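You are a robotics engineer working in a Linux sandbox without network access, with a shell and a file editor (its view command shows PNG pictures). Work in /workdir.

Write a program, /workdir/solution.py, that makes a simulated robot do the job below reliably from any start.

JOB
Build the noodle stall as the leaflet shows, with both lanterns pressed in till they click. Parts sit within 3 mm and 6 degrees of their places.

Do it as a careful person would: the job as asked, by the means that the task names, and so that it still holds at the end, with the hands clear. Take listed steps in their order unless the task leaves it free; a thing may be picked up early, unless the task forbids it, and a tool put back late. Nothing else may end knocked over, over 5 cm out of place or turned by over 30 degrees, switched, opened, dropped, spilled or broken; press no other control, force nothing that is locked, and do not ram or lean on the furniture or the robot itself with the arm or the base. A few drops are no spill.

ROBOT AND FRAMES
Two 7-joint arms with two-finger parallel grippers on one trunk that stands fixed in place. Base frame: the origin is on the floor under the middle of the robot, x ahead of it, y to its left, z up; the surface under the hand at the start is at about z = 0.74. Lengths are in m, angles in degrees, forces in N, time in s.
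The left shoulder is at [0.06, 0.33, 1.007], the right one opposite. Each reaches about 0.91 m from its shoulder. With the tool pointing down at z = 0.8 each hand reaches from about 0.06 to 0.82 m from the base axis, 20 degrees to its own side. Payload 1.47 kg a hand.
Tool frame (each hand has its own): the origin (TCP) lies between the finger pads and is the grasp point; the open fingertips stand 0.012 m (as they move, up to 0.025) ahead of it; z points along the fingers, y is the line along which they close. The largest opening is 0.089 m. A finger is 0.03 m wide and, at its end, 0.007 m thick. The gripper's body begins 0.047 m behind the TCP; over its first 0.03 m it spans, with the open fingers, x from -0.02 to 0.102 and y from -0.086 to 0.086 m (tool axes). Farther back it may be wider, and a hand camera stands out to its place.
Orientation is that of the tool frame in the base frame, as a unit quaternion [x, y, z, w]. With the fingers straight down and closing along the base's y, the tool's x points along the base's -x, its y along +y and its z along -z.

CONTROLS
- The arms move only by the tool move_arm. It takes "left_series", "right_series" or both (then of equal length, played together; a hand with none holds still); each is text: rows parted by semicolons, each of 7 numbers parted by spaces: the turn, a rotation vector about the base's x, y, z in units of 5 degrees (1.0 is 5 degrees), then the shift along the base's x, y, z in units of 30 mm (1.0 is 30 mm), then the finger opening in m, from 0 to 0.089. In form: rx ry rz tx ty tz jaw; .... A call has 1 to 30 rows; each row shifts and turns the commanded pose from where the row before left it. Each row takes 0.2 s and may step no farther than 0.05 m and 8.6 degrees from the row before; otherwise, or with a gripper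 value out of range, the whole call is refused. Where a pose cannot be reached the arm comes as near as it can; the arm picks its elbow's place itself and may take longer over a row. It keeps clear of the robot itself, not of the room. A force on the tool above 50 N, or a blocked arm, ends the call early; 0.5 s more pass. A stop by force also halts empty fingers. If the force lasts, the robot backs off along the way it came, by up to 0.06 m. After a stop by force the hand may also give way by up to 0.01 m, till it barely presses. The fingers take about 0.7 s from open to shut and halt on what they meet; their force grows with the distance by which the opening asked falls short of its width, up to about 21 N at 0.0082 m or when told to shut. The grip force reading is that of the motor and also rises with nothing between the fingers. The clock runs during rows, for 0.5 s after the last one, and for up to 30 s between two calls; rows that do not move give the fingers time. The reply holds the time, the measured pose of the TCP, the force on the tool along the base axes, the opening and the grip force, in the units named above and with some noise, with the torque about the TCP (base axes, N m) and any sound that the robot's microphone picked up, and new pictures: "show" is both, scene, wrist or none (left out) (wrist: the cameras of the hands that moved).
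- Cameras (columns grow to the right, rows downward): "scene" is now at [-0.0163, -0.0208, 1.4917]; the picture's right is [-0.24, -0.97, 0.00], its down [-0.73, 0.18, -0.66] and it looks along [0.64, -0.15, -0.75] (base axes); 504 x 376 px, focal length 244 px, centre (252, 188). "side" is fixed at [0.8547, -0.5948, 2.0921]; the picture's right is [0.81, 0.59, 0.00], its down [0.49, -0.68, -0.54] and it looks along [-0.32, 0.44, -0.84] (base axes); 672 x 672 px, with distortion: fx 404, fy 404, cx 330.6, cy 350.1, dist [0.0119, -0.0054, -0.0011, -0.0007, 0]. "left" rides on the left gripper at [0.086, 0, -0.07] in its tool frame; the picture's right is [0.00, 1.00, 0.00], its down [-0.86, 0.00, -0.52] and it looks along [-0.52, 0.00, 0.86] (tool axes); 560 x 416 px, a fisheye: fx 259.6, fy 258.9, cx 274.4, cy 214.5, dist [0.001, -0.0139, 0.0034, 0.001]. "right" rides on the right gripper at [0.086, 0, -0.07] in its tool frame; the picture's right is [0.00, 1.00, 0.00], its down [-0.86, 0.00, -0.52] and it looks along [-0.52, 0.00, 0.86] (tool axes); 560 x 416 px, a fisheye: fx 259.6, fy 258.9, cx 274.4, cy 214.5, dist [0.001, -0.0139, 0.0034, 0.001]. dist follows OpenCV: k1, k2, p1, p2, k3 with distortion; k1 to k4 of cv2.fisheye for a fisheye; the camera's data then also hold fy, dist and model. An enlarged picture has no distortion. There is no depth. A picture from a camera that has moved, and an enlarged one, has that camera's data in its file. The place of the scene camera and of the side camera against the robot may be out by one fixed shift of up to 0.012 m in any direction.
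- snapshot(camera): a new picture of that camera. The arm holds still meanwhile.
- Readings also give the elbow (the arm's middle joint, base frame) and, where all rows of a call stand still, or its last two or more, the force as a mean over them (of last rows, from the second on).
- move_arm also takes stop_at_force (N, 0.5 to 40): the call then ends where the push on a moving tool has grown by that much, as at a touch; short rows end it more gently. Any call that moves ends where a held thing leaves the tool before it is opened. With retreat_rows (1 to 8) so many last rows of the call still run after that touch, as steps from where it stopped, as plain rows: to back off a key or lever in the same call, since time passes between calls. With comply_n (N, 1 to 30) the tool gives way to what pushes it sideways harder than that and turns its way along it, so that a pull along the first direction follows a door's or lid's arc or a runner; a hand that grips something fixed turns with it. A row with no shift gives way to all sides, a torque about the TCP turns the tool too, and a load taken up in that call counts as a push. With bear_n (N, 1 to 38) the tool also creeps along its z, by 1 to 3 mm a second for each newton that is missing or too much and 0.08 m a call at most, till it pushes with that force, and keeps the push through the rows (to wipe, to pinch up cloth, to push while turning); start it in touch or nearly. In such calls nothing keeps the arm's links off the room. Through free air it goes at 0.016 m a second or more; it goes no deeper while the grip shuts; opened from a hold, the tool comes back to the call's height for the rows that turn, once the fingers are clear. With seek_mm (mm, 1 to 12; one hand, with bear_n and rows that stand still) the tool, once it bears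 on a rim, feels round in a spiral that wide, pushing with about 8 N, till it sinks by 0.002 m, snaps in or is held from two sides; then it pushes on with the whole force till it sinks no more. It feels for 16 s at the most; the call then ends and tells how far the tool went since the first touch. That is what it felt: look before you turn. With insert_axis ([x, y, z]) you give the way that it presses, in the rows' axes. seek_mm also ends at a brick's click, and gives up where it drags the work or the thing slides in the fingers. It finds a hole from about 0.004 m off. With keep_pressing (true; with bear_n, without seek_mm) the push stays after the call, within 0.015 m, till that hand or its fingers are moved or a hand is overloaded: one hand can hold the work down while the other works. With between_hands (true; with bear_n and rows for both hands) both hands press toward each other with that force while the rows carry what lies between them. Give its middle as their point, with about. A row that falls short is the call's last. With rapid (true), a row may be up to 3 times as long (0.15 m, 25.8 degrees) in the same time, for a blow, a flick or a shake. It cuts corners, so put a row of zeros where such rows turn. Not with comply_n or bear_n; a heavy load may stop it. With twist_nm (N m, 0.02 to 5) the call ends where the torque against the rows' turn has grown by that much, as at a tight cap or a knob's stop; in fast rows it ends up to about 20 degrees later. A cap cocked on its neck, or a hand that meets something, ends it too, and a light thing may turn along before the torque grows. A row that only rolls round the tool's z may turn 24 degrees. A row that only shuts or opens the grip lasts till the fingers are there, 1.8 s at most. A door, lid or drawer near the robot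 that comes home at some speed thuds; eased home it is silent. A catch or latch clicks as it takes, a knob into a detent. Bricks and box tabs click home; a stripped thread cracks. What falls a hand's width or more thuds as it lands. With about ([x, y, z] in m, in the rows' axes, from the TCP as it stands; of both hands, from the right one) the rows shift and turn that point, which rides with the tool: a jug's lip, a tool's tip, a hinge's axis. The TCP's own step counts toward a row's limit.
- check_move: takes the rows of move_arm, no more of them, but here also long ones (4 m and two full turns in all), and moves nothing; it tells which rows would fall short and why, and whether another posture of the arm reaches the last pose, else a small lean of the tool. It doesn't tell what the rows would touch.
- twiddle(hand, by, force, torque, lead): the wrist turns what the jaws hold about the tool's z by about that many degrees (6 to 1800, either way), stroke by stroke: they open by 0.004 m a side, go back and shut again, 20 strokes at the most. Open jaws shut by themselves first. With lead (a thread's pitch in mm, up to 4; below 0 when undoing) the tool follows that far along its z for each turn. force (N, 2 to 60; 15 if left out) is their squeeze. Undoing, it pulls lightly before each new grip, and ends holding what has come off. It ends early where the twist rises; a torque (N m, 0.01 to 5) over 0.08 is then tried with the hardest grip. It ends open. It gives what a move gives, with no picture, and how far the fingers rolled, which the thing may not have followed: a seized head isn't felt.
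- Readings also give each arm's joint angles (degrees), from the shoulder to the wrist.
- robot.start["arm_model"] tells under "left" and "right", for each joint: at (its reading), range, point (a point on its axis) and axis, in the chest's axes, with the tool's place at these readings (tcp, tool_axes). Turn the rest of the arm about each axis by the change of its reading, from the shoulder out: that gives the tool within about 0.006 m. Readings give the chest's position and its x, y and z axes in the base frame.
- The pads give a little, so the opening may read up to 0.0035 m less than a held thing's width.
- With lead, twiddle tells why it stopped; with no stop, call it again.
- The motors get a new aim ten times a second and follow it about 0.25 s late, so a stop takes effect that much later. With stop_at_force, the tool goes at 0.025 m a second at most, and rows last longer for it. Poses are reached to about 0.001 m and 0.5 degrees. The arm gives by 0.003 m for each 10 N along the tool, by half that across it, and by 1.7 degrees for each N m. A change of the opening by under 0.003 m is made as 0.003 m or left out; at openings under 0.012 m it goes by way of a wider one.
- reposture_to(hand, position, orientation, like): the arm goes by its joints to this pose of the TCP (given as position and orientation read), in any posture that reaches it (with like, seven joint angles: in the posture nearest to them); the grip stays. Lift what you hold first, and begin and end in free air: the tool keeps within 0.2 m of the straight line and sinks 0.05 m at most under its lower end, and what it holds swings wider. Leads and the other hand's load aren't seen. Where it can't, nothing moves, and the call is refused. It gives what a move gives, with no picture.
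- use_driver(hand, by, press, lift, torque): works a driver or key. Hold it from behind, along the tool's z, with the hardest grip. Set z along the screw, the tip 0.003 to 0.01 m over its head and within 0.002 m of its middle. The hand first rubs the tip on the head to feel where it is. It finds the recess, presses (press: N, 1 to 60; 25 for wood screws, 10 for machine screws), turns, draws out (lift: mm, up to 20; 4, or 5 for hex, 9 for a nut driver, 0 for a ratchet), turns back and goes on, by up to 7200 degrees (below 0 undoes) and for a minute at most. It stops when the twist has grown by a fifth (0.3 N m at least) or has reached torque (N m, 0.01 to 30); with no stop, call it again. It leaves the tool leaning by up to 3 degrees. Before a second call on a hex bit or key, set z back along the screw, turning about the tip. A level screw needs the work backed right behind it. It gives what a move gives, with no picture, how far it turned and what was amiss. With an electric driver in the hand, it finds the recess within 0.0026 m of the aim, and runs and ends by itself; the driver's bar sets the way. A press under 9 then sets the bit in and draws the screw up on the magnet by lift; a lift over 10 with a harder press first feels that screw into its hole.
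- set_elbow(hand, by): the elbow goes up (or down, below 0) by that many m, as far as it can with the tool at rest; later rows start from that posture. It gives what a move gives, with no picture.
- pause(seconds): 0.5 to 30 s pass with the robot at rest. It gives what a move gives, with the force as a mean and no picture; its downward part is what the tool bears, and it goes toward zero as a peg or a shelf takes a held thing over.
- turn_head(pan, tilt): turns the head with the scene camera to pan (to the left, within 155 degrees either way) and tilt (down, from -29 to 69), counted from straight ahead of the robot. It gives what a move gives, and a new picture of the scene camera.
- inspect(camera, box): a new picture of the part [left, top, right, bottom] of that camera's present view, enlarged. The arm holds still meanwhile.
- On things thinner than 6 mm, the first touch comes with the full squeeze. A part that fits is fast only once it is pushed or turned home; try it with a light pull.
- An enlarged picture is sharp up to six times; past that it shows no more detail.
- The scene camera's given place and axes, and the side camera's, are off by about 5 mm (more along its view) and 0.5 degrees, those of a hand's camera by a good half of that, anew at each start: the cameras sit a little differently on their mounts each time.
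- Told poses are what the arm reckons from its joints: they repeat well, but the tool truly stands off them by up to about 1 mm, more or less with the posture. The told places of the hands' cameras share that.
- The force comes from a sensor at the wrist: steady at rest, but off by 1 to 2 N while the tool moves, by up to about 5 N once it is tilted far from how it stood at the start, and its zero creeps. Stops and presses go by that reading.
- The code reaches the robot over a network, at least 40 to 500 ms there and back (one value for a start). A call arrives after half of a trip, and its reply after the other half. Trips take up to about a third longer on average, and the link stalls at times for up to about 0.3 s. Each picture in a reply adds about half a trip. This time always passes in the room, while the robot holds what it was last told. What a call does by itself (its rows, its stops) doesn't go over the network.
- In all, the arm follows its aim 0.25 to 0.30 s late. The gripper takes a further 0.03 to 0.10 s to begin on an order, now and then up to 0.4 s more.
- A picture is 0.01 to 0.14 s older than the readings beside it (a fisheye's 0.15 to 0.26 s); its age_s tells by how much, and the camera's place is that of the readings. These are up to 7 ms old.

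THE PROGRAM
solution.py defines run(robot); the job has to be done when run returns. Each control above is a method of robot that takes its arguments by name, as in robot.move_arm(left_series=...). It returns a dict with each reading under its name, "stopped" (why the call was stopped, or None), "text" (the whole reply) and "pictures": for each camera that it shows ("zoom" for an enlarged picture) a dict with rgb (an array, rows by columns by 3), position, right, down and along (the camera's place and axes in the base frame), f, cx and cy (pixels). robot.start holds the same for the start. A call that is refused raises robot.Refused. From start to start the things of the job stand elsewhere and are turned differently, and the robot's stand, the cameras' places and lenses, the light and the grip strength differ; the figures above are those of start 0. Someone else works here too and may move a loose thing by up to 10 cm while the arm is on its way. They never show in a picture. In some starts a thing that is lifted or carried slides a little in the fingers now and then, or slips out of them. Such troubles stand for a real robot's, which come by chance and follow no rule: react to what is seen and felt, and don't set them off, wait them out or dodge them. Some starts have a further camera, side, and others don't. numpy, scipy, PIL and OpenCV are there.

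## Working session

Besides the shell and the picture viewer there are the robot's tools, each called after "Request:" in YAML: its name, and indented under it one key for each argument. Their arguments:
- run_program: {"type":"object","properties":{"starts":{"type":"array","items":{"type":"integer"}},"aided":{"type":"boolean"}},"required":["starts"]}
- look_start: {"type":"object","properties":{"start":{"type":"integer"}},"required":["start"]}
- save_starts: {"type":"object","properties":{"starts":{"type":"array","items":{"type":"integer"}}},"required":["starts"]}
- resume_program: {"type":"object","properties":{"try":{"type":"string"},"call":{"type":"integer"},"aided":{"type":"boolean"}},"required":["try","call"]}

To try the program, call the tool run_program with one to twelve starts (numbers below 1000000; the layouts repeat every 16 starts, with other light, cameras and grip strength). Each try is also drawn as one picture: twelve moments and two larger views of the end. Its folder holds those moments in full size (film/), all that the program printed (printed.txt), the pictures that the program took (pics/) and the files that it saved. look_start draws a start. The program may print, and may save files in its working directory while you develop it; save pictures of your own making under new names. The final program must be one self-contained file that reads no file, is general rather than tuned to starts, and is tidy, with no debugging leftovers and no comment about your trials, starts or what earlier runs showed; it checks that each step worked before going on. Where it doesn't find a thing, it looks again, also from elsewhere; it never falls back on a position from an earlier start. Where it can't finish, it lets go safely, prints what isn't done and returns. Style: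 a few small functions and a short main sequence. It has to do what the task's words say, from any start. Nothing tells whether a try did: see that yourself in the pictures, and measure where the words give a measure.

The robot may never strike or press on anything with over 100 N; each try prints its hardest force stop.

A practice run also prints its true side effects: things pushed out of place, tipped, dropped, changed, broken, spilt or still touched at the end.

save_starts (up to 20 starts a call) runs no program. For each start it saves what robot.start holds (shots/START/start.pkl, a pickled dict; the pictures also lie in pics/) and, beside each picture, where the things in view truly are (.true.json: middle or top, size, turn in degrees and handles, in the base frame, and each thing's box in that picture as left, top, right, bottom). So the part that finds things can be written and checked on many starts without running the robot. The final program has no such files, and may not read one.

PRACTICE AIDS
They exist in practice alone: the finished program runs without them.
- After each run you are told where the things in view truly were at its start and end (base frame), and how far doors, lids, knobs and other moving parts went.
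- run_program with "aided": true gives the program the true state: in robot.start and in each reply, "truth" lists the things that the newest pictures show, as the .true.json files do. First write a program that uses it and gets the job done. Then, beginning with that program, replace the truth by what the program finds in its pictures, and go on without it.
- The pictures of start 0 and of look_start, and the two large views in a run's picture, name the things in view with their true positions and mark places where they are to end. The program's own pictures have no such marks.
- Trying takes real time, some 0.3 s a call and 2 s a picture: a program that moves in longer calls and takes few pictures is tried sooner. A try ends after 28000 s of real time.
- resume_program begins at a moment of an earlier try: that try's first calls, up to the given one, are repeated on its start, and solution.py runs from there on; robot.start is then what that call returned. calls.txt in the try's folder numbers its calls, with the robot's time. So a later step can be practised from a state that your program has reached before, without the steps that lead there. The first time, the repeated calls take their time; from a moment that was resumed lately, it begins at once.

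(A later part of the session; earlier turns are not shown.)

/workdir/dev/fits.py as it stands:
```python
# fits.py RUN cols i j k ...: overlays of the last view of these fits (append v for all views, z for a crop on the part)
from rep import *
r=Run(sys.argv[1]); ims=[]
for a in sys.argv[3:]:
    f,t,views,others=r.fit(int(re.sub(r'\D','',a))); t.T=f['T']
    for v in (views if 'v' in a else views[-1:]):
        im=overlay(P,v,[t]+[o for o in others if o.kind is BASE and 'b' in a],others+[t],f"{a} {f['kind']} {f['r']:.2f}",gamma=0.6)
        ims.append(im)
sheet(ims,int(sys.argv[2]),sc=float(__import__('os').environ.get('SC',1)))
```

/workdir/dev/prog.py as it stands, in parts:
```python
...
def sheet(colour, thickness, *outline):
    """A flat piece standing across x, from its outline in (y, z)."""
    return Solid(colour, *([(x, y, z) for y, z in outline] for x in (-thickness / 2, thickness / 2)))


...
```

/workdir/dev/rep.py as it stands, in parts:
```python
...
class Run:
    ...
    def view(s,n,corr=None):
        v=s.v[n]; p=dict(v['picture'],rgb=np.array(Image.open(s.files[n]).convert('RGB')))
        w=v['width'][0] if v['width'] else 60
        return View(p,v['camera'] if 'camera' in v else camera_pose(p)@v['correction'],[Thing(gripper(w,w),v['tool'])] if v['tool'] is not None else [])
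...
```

```bash
cd /workdir; sed -n '160,172p;227,262p' runs/045_start75/debug.txt | cut -c1-200; sed -n '/1323|/,/1400|/p' runs/045_start76/debug.txt | head -0; awk -F'[|\\]]' '$2>=765 && $2<=815' runs/045_start76/debug.txt | cut -c1-200; cd dev; python3 - <<'E'
from rep import *
r=Run('045_start76')
ims=[]
for n in (335,336,338,341,343,344):
    im=(255*(r.view(n).rgb/255)**0.7).astype(np.uint8); cv2.putText(im,str(n),(4,14),0,.5,(255,0,255)); ims.append(im)
sheet(ims,3,sc=0.9)
E
```

```text
[636|351] STEP post [ 48.  80. -12.] tilt 0.0 yaw -0.0
[652|354]   fit#179 post [136] 0.84 moved [0.6 0.2 0.6] [ 0.5 -0.2 -0.1]
[661|359]     shut right 12.0 [  59.4 -218.6   95.4] tilt 0.7 yaw 59.6 roll -67 f [-0.1 -0.3  0.1]
[667|362]     ! the held thing left the tool; the commanded pose is now the measured one | heard: thud
[667|362]   TROUBLE the post slipped out of the fingers
[676|366]   find#15 post 137 [  52.9 -222.2  -16.7] tilt 2.0 yaw 0.2
[688|369]   fit#181 post [138] 0.90 moved [0.7 0.3 0.8] [ 0.3 -0.2 -0.1]
[696|373]     shut right 12.0 [  60.6 -339.7   96.9] tilt 0.5 yaw 44.8 roll -66 f [ 0.4 -0.4  0.6]
[702|376]     ! the held thing left the tool; the commanded pose is now the measured one | heard: thud
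[702|376]   TROUBLE the post slipped out of the fingers
[711|380]   find#16 post 139 [  43.9 -429.4  -11.8] tilt 89.5 yaw 1.3
[723|383]   fit#183 post [140] 0.88 moved [0.5 0.  0.9] [ 0.4 -0.1 -0.1]
[732|388]     shut right 12.0 [  59.9 -278.7   96.2] tilt 0.6 yaw 60.1 roll -75 f [ 0.4  0.2 -0.1]
[877|489] STEP post [-48. -80. -12.] tilt 0.0 yaw -0.0
[877|489]   plan post [  43.9 -429.4  -11.8] tilt 89.5 yaw 1.3 cost 13.1 final True 29s
[909|493]   fit#266 post [191] 0.65 moved [1.9 0.3 0.4] [-0.5  0.  -0.9]
[909|493]   fit#267 post [191] 0.65 moved [1.7 1.1 0.5] [-0.7  0.  -0.9]
[909|493]   fit#268 post [191] 0.64 moved [3.6 1.4 0.7] [-1.3 -0.  -1.9]
[918|498]     shut right 12.0 [  53.2 -308.7   12.3] tilt 50.7 yaw -94.2 roll 125 f [ 0.4 -0.2  1.6]
[928|501]       joints right [  5. -10. -16. 136.  49.  50.  77.]
[928|505]   fit#273 post [192, 193, 194, 195] 0.48 moved [-0.8 -2.5 -1.2] [0.  0.3 0. ]
[928|505]   fit#274 post [192, 193, 194, 195] 0.49 moved [-0.1 -0.3 -1.2] [ 0.4 -0.2 -0.1]
[928|505]   fit#275 post [194, 195] 0.92 moved [ -8.2 -14.4  -3. ] [ 9.  -4.9  0. ]
[928|505]   fit#277 post [194, 195] 0.91 moved [ -8.2 -14.6  -3. ] [ 9.2 -4.9  0.1]
[928|505]   sight foot [ 2.91  2.92 89.55] rot [ 8.5  -5.74 -0.13] | seat 
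[935|507]     lower 59.9 F6: went 60.1 hit False f [ 0.   0.2 -0.3] [-47.7 -80.5  14.2] tilt 0.0 yaw 52.4
[935|511]   fit#284 post [198, 199] 0.82 moved [-0.1 -0.4  2.2] [0.7 0.2 0. ]
[935|511]   fit#285 post [196, 197, 198, 199] 0.70 moved [ 0.2  0.4 -1.1] [-0.6  0.2 -0.1]
[935|511]   fit#286 post [198, 199] 0.84 moved [-0.1 -0.4  1.9] [0.7 0.2 0. ]
[935|511]   fit#287 post [196, 197, 198, 199] 0.70 moved [ 0.2  0.4 -0.4] [-0.6  0.2  0. ]
[935|511]   sight foot [ 0.16  0.34 24.98] rot [ 0.89  0.14 -0.08] | seat 
[946|516]     lower 21.3 F6: went 6.9 hit True f [-0.5 -0.1 -0.1] [-48.6 -80.5  -1.6] tilt 0.3 yaw 52.7
[951|519]       relax from f [-0.7  0.2  7.8] went [-1.6   0.2   0.09] [ 0.13  0.49 -0.03]
[951|519]     press (7,) went [-0.8  0.1  0.2] f [-0.1  0.3  0.5] [-50.8 -79.9  -1.4] tilt 1.0 yaw 52.6
[969|520]     !  | the right tool went since the first touch: [0.002, 0.0005, -0.0009]
[971|522]       relax from f [-0.8  1.9  5.9] went [-0.9  0.  -0.1] [ 0.09 -0.18  0.56]
[971|522]     seek (3, 6) went [ 1.81  0.6  -1.09] f [0.3 0.3 0. ] [-48.1 -78.4  -2.4] tilt 0.8 yaw 52.3
[973|527]   fit#291 post [200, 201, 202, 203] 0.74 moved [0.7 0.6 0.5] [-1.6  1.3  0.2]
[973|527]   fit#293 post [202, 203] 0.86 moved [0.3 0.7 2.3] [-1.5  1.   0.1]
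[973|527]   fit#294 post [200, 201, 202, 203] 0.75 moved [0.7 0.2 0. ] [-0.4  0.5  0.1]
[973|527]   fit#295 post [202, 203] 0.86 moved [0.4 0.9 2.4] [-1.6  1.   0.1]
[973|527]   fit#296 post [200, 201, 202, 203] 0.75 moved [ 0.6  0.1 -0.1] [-0.3  0.5  0.1]
[973|527]   sight foot [-1.54 -1.08 19.81] rot [-0.97  2.   -0.05] | seat 
[984|532]     lower 20.4 F6: went 6.5 hit True f [-0.6  0.1 -0.2] [-46.9 -80.9  -2.1] tilt 0.4 yaw 52.1
[989|535]       relax from f [-1.6  0.   8.1] went [-1.9   0.3   0.19] [-0.05  0.1   0.01]
[989|535]     press (7,) went [-0.7 -0.3  0.3] f [0.3 0.1 0.6] [-48.6 -81.   -1.9] tilt 0.4 yaw 52.2
[1006|536]     !  | the right tool went since the first touch: [0.0019, 0.0005, -0.0009]
[1009|538]       relax from f [-1.3  2.4  6.1] went [-0.1 -0.4 -0. ] [-0.24  0.14  1.  ]
[1009|538]     seek (3, 6) went [ 2.3   0.3  -1.09] f [-0.1  0.9  0.4] [-46.5 -79.7  -2.9] tilt 0.4 yaw 52.4
[1318|766]     shut right 14.0 [ -61.8 -225.9   29.5] tilt 0.8 yaw -90.0 roll 82 f [-0.6 -1.3 -0.1]
[1326|769]       off by [-0.17  0.13  2.03] [14.8, 20.7, 13.2, 93.0, -4.6, 66.2, 29.2]
[1326|769]       joints right [15. 21. 13. 93. -5. 66. 29.]
[1326|773]   fit#360 gable beam [265, 266, 267, 268] 0.53 moved [ 0.9  0.  -1.8] [1.6 0.1 0.8]
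[1326|773]   fit#361 gable beam [265, 266, 267, 268] 0.55 moved [ 0. -0.  0.] [ 0.4 -0.2 -0.1]
[1326|773]   fit#362 gable beam [267, 268] 0.64 moved [ 5.8 -1.7 -2.7] [-2.7  1.9 -1.2]
[1326|773]   fit#363 gable beam [265, 266, 267, 268] 0.53 moved [1.5 0.8 0.3] [ 3.1 -0.7  1.4]
[1326|773]   fit#364 gable beam [267, 268] 0.57 moved [ 5.2 -0.7 -2.4] [-1.5  1.6 -0.1]
[1326|773]   fit#365 gable beam [265, 266, 267, 268] 0.49 moved [3.6 0.6 0.4] [ 0.2 -0.1  0.8]
[1326|773]   sight foot [ 1.82  2.51 27.72] rot [ 2.64 -0.41  0.56] | seat [0. 0. 0.]
[1329|774]       off by [0.97 0.25 5.29] [16.2, 22.1, 12.7, 91.5, -6.9, 68.0, 31.4]
[1330|775]       off by [1.57 1.25 4.99] [16.2, 21.8, 12.8, 92.1, -6.9, 67.1, 31.4]
[1331|776]       off by [1.17 1.15 4.69] [16.4, 21.7, 12.7, 92.4, -7.1, 66.9, 32.0]
[1332|777]       off by [0.16 0.46 2.69] [16.2, 21.8, 12.7, 92.5, -6.8, 66.9, 31.6]
[1334|778]     lower 5.0 F1: went 5.0 hit False f [ 0.  -0.9 21.4] [  1.   80.2 126.7] tilt 0.4 yaw 90.0
[1338|780]     lower 7.0 F1: went 6.6 hit False f [ 0.1 -1.  21.5] [  1.   80.4 120.1] tilt 0.4 yaw 90.0
[1342|782]     lower 11.7 F6: went 8.3 hit False f [ 0.  -0.9 25.7] [  1.7  81.5 111.4] tilt 0.4 yaw 90.0
[1342|786]   fit#369 gable beam [269, 270, 271, 272] 0.54 moved [ 1.1 -0.4  1.3] [-0.7  1.1 -0.9]
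[1342|786]   fit#370 gable beam [269, 270, 271, 272] 0.55 moved [0.1 0.  0.4] [ 0.2 -0.2  0. ]
[1342|786]   fit#371 gable beam [271, 272] 0.90 moved [-1.4 -1.5  6.5] [-1.4  7.2 -0.7]
[1342|786]   fit#372 gable beam [269, 270, 271, 272] 0.89 moved [-0.6  1.   0.3] [-0.  -0.   0.1]
[1342|786]   sight foot [-4.92  0.55  6.71] rot [-1.12  6.85 -0.63] | seat [0. 0. 0.]
[1346|787]     follow failed right want [ -1.2  81.5 177.8] tilt 1.8 yaw -0.8 at [ -3.9  78.7 161.5] tilt 2.7 yaw -0.7 [16.3, 22.9, 12.5, 93.8, -7.2, 65.8, 31.7] [-0.1 -1.3  2.2]
[1346|787]   TROUBLE the right arm did not get through
[1348|788]       off by [-0.99 -0.55 -1.9 ] [16.4, 21.9, 12.6, 90.6, -6.6, 70.5, 31.3]
[1354|790]       joints right [  2.  12.  -7. 131.  -9.  37.  93.]
[1357|793]     lower 16.5 F6: went 16.9 hit False f [-0.1 -1.3 -0.9] [ -61.4 -226.4  -11.2] tilt 0.6 yaw -0.4
[1359|794]     lower 16.0 F4: went 4.7 hit True f [ 0.  -1.6 -0.1] [ -61.1 -226.3  -15.9] tilt 0.6 yaw -0.5
[1373|801]   find#18 gable beam 273 [ -60.9 -226.9  -16.7] tilt 0.4 yaw -0.6
[1378|803]       off by [-0.21  1.38 -1.18] [3.8, 0.5, -11.0, 140.0, -0.2, 39.6, 83.0]
[1378|804]   fit#373 gable beam [274] 0.96 moved [-1.1 -0.1 -0.6] [ 0.  0. -0.]
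[1385|808]     shut right 14.0 [-111.3 -225.2   29.2] tilt 0.1 yaw -90.0 roll 80 f [-0.2 -1.4 -0.7]
[1393|811]       joints right [19. 21.  8. 93. -2. 66. 28.]
[1393|815]   fit#378 gable beam [275, 276, 277, 278] 0.85 moved [-0.5 -0.8  0.5] [ 0.3 -0.2  0.1]
[1393|815]   sight foot [ 0.32 -0.38 27.45] rot [ 0.69 -0.15  0.28] | seat [0. 0. 0.]
```

View /workdir/v.png

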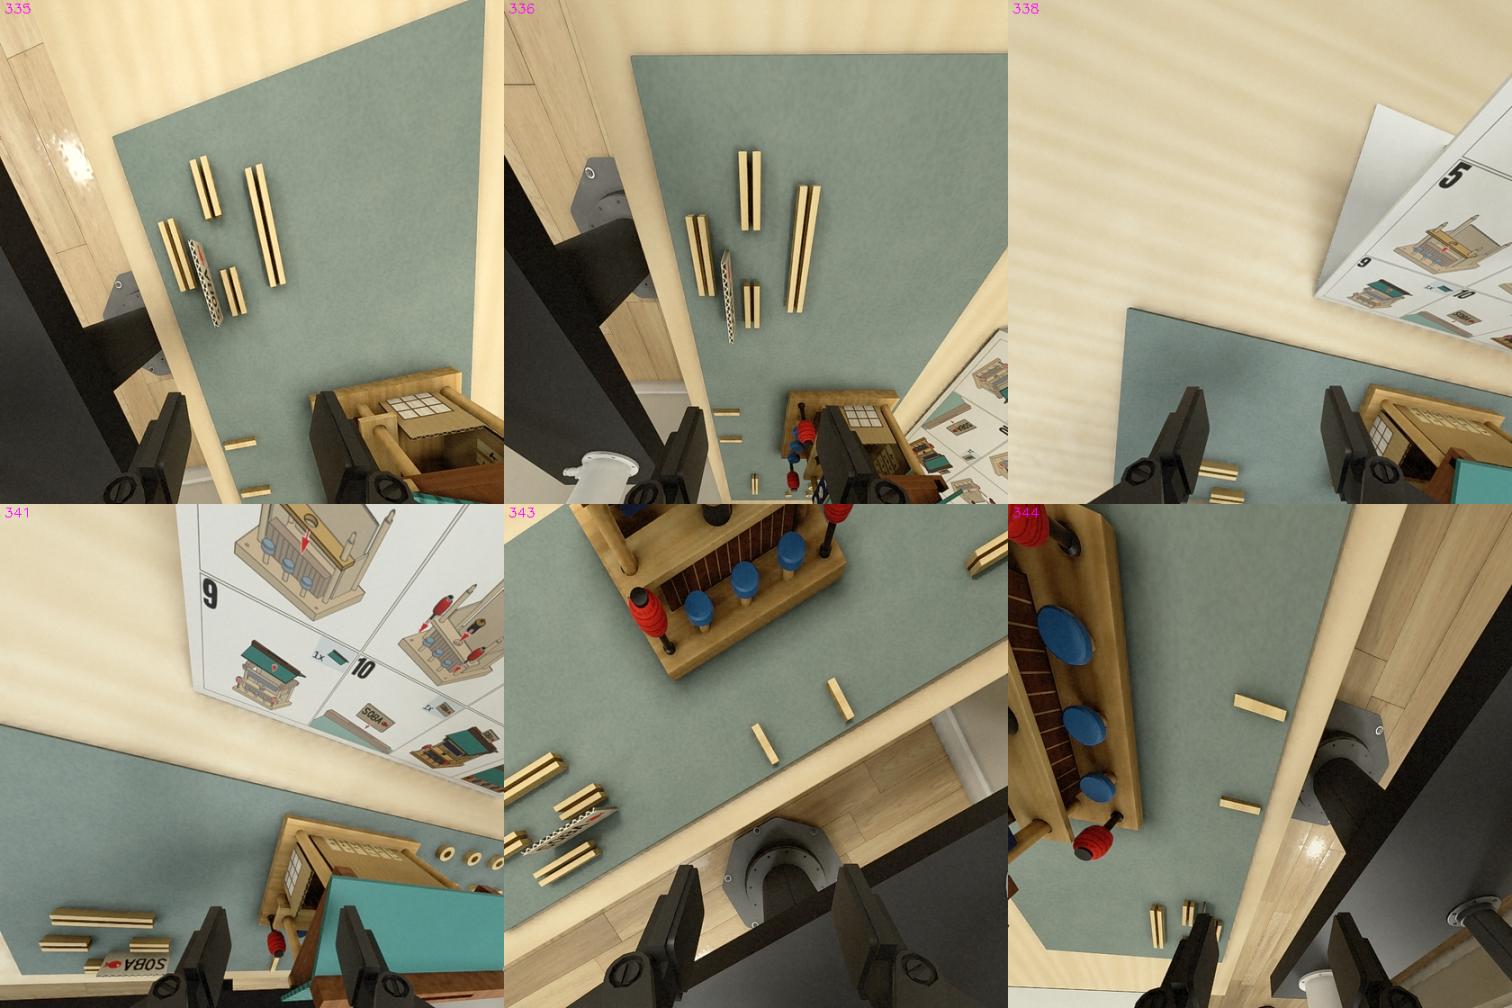

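```bash
cd /workdir/dev; SC=0.8 python3 fits.py 045_start76 4 361v 372v; cp ../v.png ../v1.png; SC=0.8 python3 fits.py 045_start75 4 268 274v 287v
```

```text
(no output)
```

View /workdir/v1.png

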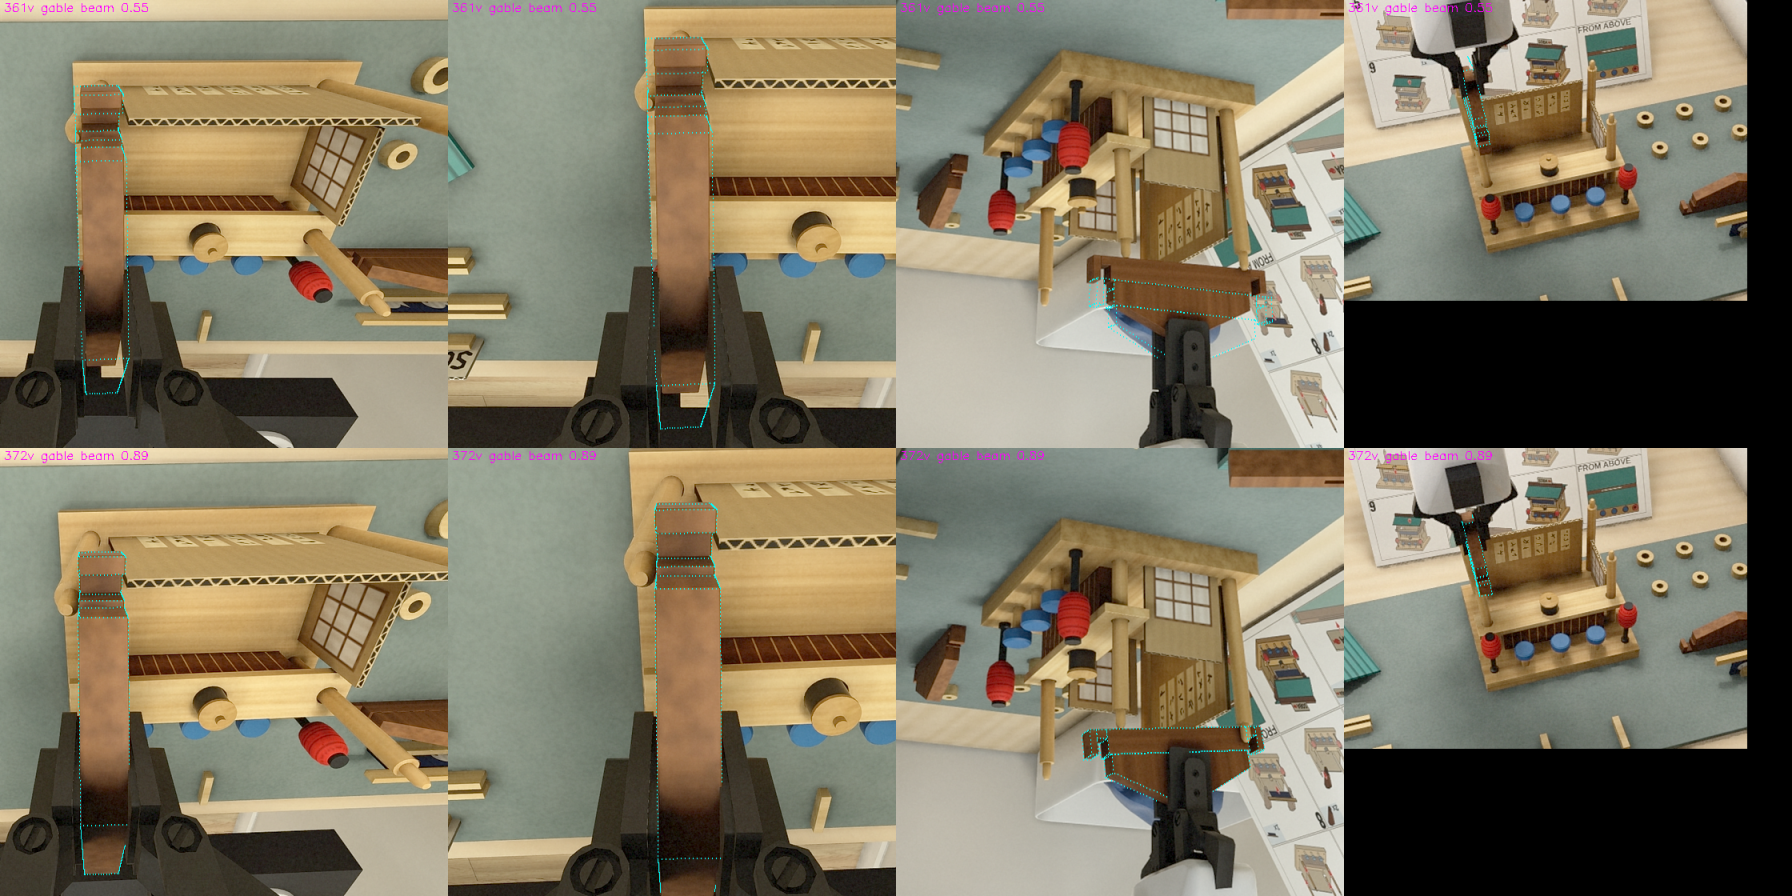

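View /workdir/v.png

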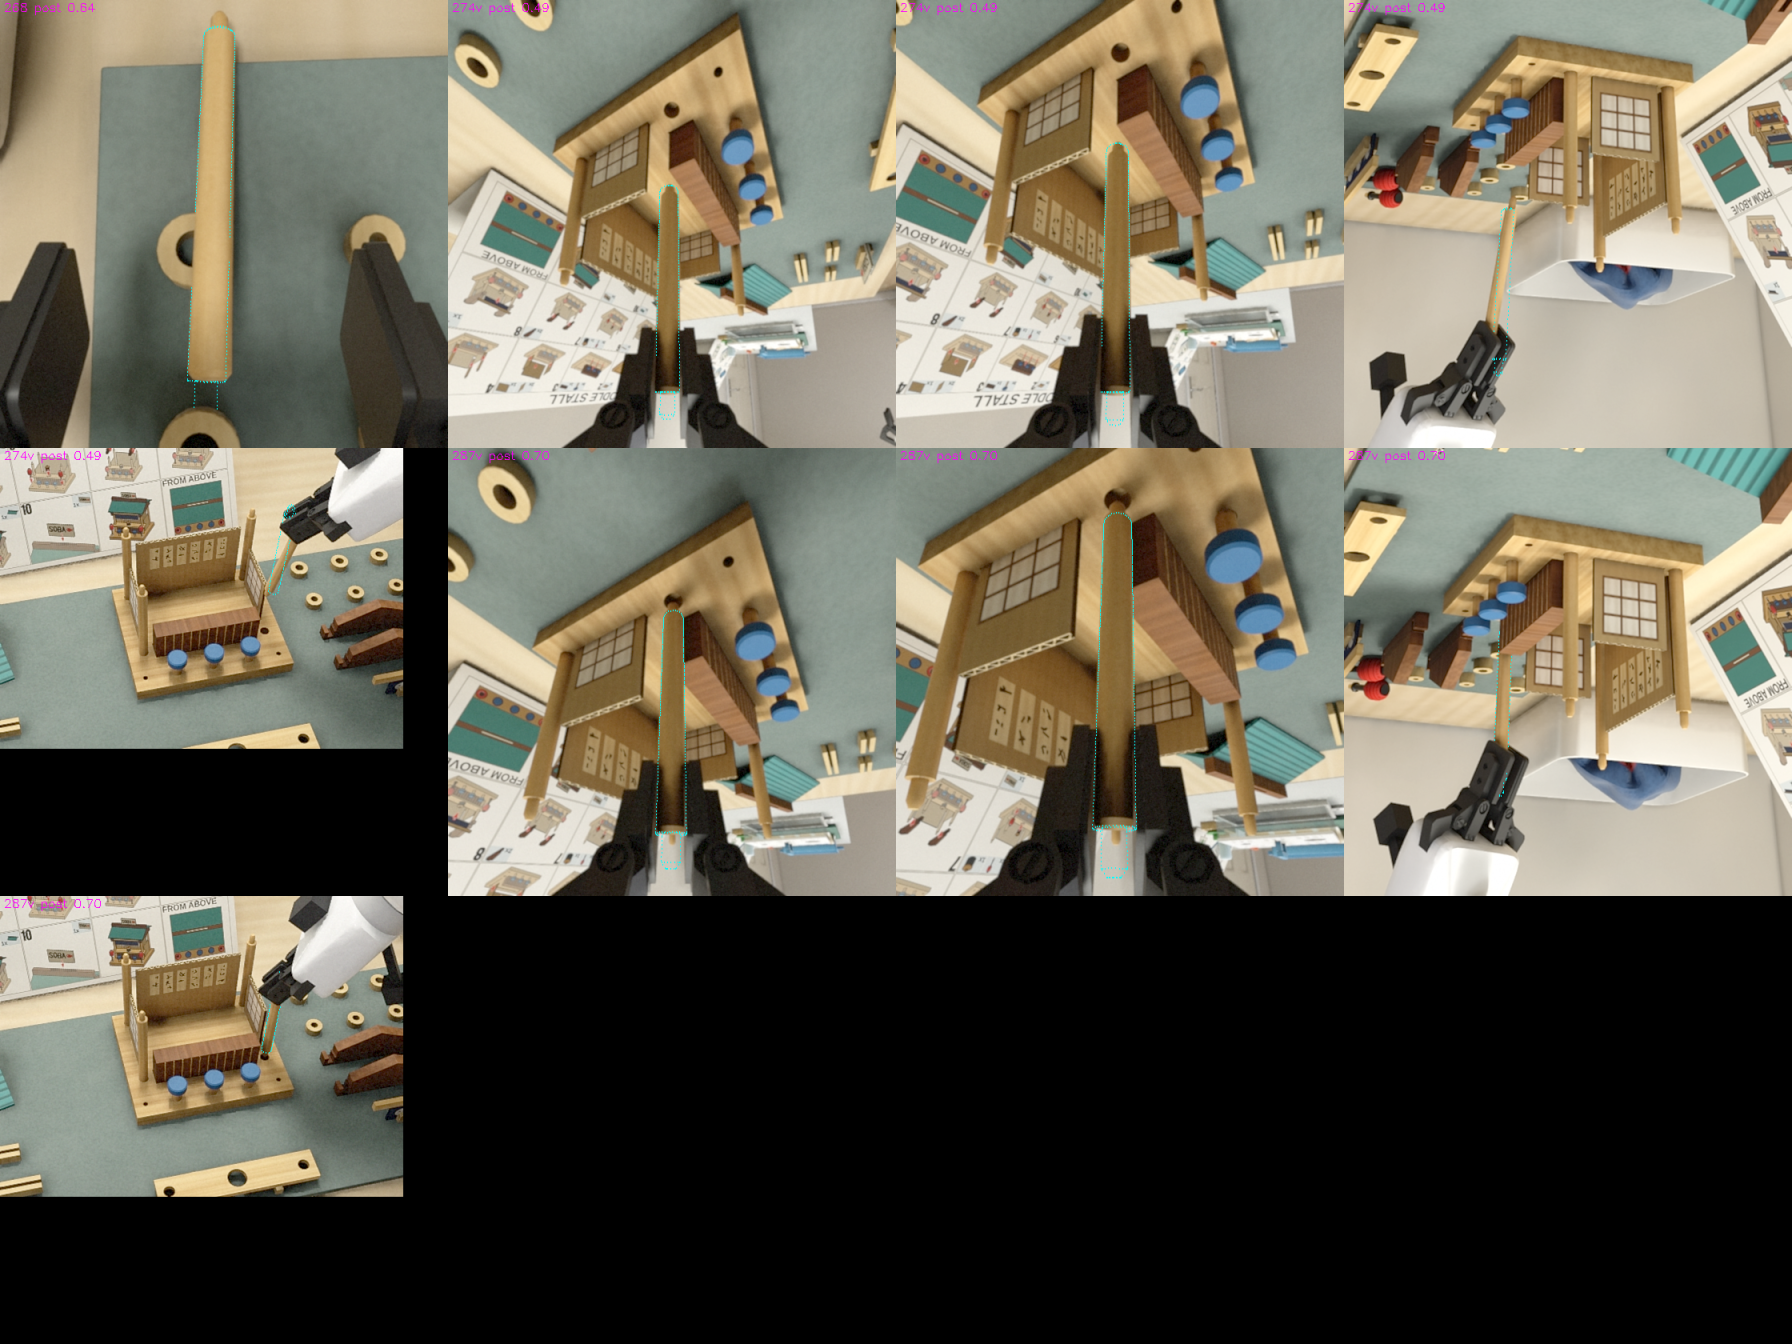

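```bash
cd /workdir; for s in 74 69 70; do echo == $s; grep -B5 -A3 TROUBLE runs/045_start$s/debug.txt | grep -v "off by" | cut -c1-200; done; grep -h "DONE menu" runs/045_*/debug.txt
```

```text
== 74
[715|417] STEP post [-48.  80. -12.] tilt 0.0 yaw -0.0
[721|420]   fit#223 post [162] 0.86 moved [-2.   1.2  1. ] [ 0.3 -0.2 -0.1]
[732|427]     shut right 12.2 [  52.8 -223.9   96.4] tilt 0.4 yaw 74.7 roll -89 f [ 0.9 -0.1  0.6]
[738|430]     ! the held thing left the tool; the commanded pose is now the measured one | 
[738|430]   TROUBLE the post slipped out of the fingers
[745|434]   find#10 post 163 [  31.2 -178.9  -13.8] tilt 81.2 yaw 51.1
[753|437]   fit#225 post [164] 0.81 moved [-2.3  1.3  0.6] [ 0.  -0.2 -0.3]
--
[1430|752]   find#15 lantern 248 [-126.8 -154.8  -14.4] tilt 81.6 yaw -174.9
[1430|752]   plan lantern [-126.8 -154.8  -14.4] tilt 81.6 yaw -174.9 cost 13.6 final True 13s
[1445|756]       no reach left hand would fall short: row 21 (row 21: the arm would meet the other arm; short by 0.163 m and 0.0 degrees; no clear posture reaches the last pose
[1453|775]       no reach left hand would fall short: row 21 (row 21: the arm would meet the other arm; short by 0.166 m and 0.0 degrees; no clear posture reaches the last pose
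[1453|790]   TROUBLE there is no free way for the left arm
[1460|791]   plan lantern [-126.8 -154.8  -14.4] tilt 81.6 yaw -174.9 cost 16.8 final True 7s
[1480|795]   fit#356 lantern [249] 0.80 moved [ 1.3 -1.6  1.2] [-0.2  0.3 -0.9]
== 69
[838|551] STEP pot [-48.   0.  40.] tilt 0.0 yaw -0.0
[860|557]   fit#323 pot [219] 0.92 moved [-0.   0.6  0.9] [ 0.8  0.9 -0.5]
[870|564]     shut right 0.0 [-197.4 -215.    25.2] tilt 30.0 yaw -28.6 roll 3 f [-0.4 -0.2 -0.2]
[870|564]   TROUBLE the fingers missed the pot
[877|568]   find#11 pot 220 [-200.5 -294.9  -17.7] tilt 1.3 yaw 1.8
[883|571]   fit#325 pot [221] 0.89 moved [0.7 0.1 0.9] [ 0.8 -0.8  0.3]
[890|576]     shut right 23.5 [-199.5 -293.6   25.4] tilt 19.7 yaw 2.4 roll -22 f [ 0.   0.  -0.2]
--
[1224|779]   fit#438 curtain [284] 0.98 moved [-0.7  0.2  1.3] [-1.1 -0.1 -0.3]
[1224|779]   fit#439 curtain [284] 0.98 moved [ 0.  -0.4  0.5] [-0.3 -0.1 -0. ]
[1232|783]     shut right 6.0 [-163.9 -290.1   34.7] tilt 18.5 yaw -90.1 roll 34 f [-0.3 -0.2  0. ]
[1237|786]     ! the held thing left the tool; the commanded pose is now the measured one | 
[1237|786]   TROUBLE the curtain slipped out of the fingers
[1244|790]   find#13 curtain 285 [-144.2 -221.2  -15.8] tilt 87.7 yaw 171.8
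[1244|790]   plan curtain [-144.2 -221.2  -15.8] tilt 87.7 yaw 171.8 cost 31.0 final False 9s
[1252|793]   fit#440 curtain [286] 0.94 moved [ 0.4  0.5 -1.1] [-0.  -0.1 -0.1]
[1259|797]     lower 21.3 F5: went 14.6 hit True f [-0.6  0.   0.5] 
[1261|799]     shut right 11.5 [-108.9 -315.1   11.5] tilt 15.0 yaw -89.8 roll 36 f [-0.1 -0.1 -0.2]
[1267|802]     ! the held thing left the tool; the commanded pose is now the measured one | 
[1267|802]   TROUBLE the curtain slipped out of the fingers
[1274|806]   find#14 curtain 287 [-105.8  -47.4  -19.6] tilt 82.6 yaw -11.5
[1274|806]   plan curtain [-105.8  -47.4  -19.6] tilt 82.6 yaw -11.5 cost 49.8 final False 11s
[1300|813]   fit#442 curtain [288] 0.90 moved [1.1 0.7 0.5] [-1.3 -1.4  0.6]
== 70
[1008|643]   plan lantern [  16.3 -453.3  -15.8] tilt 77.8 yaw 81.4 cost 15.0 final False 8s
[1034|648]   fit#298 lantern [235] 0.77 moved [-1.6 -0.2 -4.2] [ 0.6 -0.5  0.1]
[1034|648]   fit#299 lantern [235] 0.85 moved [ 0.4  0.4 -0.7] [ 1.  -0.8  0.1]
[1040|651]     lower 21.9 F5: went 11.9 hit True f [-0.1  1.3 -0.5] 
[1040|651]   TROUBLE the fingers met something on the way to the lantern
[1043|652]   plan lantern [  15.6 -452.9  -22.9] tilt 75.7 yaw 78.1 cost 21.7 final False 9s
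[1059|658]     lower 21.6 F5: went 18.9 hit True f [ 0.2  1.3 -0.2] 
[1061|660]     shut right 10.9 [  19.5 -448.9   -1.5] tilt 0.7 yaw -130.9 roll 90 f [ 0.8  0.8 -0.8]
[419|253]   DONE menu wall foot [-0.08  0.2   0.36] rot [ 0.06 -0.12  0.14]
[446|259]   DONE menu wall foot [0.54 0.98 1.03] rot [0.1  0.29 0.45]
[401|245]   DONE menu wall foot [-0.12 -0.22  0.11] rot [0.05 0.02 0.17]
[692|334]   DONE menu wall foot [-0.39  0.89  0.36] rot [0.4  0.32 0.16]
[393|254]   DONE menu wall foot [ 0.36 -0.39  0.4 ] rot [-0.5  -0.28  0.09]
[392|240]   DONE menu wall foot [-0.36  0.6   0.06] rot [ 0.05  0.29 -0.01]
[482|267]   DONE menu wall foot [ 0.07 -0.12 -0.34] rot [ 0.09  0.   -0.14]
[486|260]   DONE menu wall foot [0.52 0.25 0.15] rot [-0.2  -0.21  0.17]
[411|251]   DONE menu wall foot [-0.26  1.03  0.56] rot [ 0.18 -0.21  0.28]
[443|261]   DONE menu wall foot [0.53 0.37 0.74] rot [-0.13 -0.34  0.07]
[456|256]   DONE menu wall foot [ 0.12 -0.39  0.43] rot [ 0.1  -0.14  0.11]
[498|262]   DONE menu wall foot [-0.49  0.87  0.55] rot [0.3  0.16 0.1 ]
```

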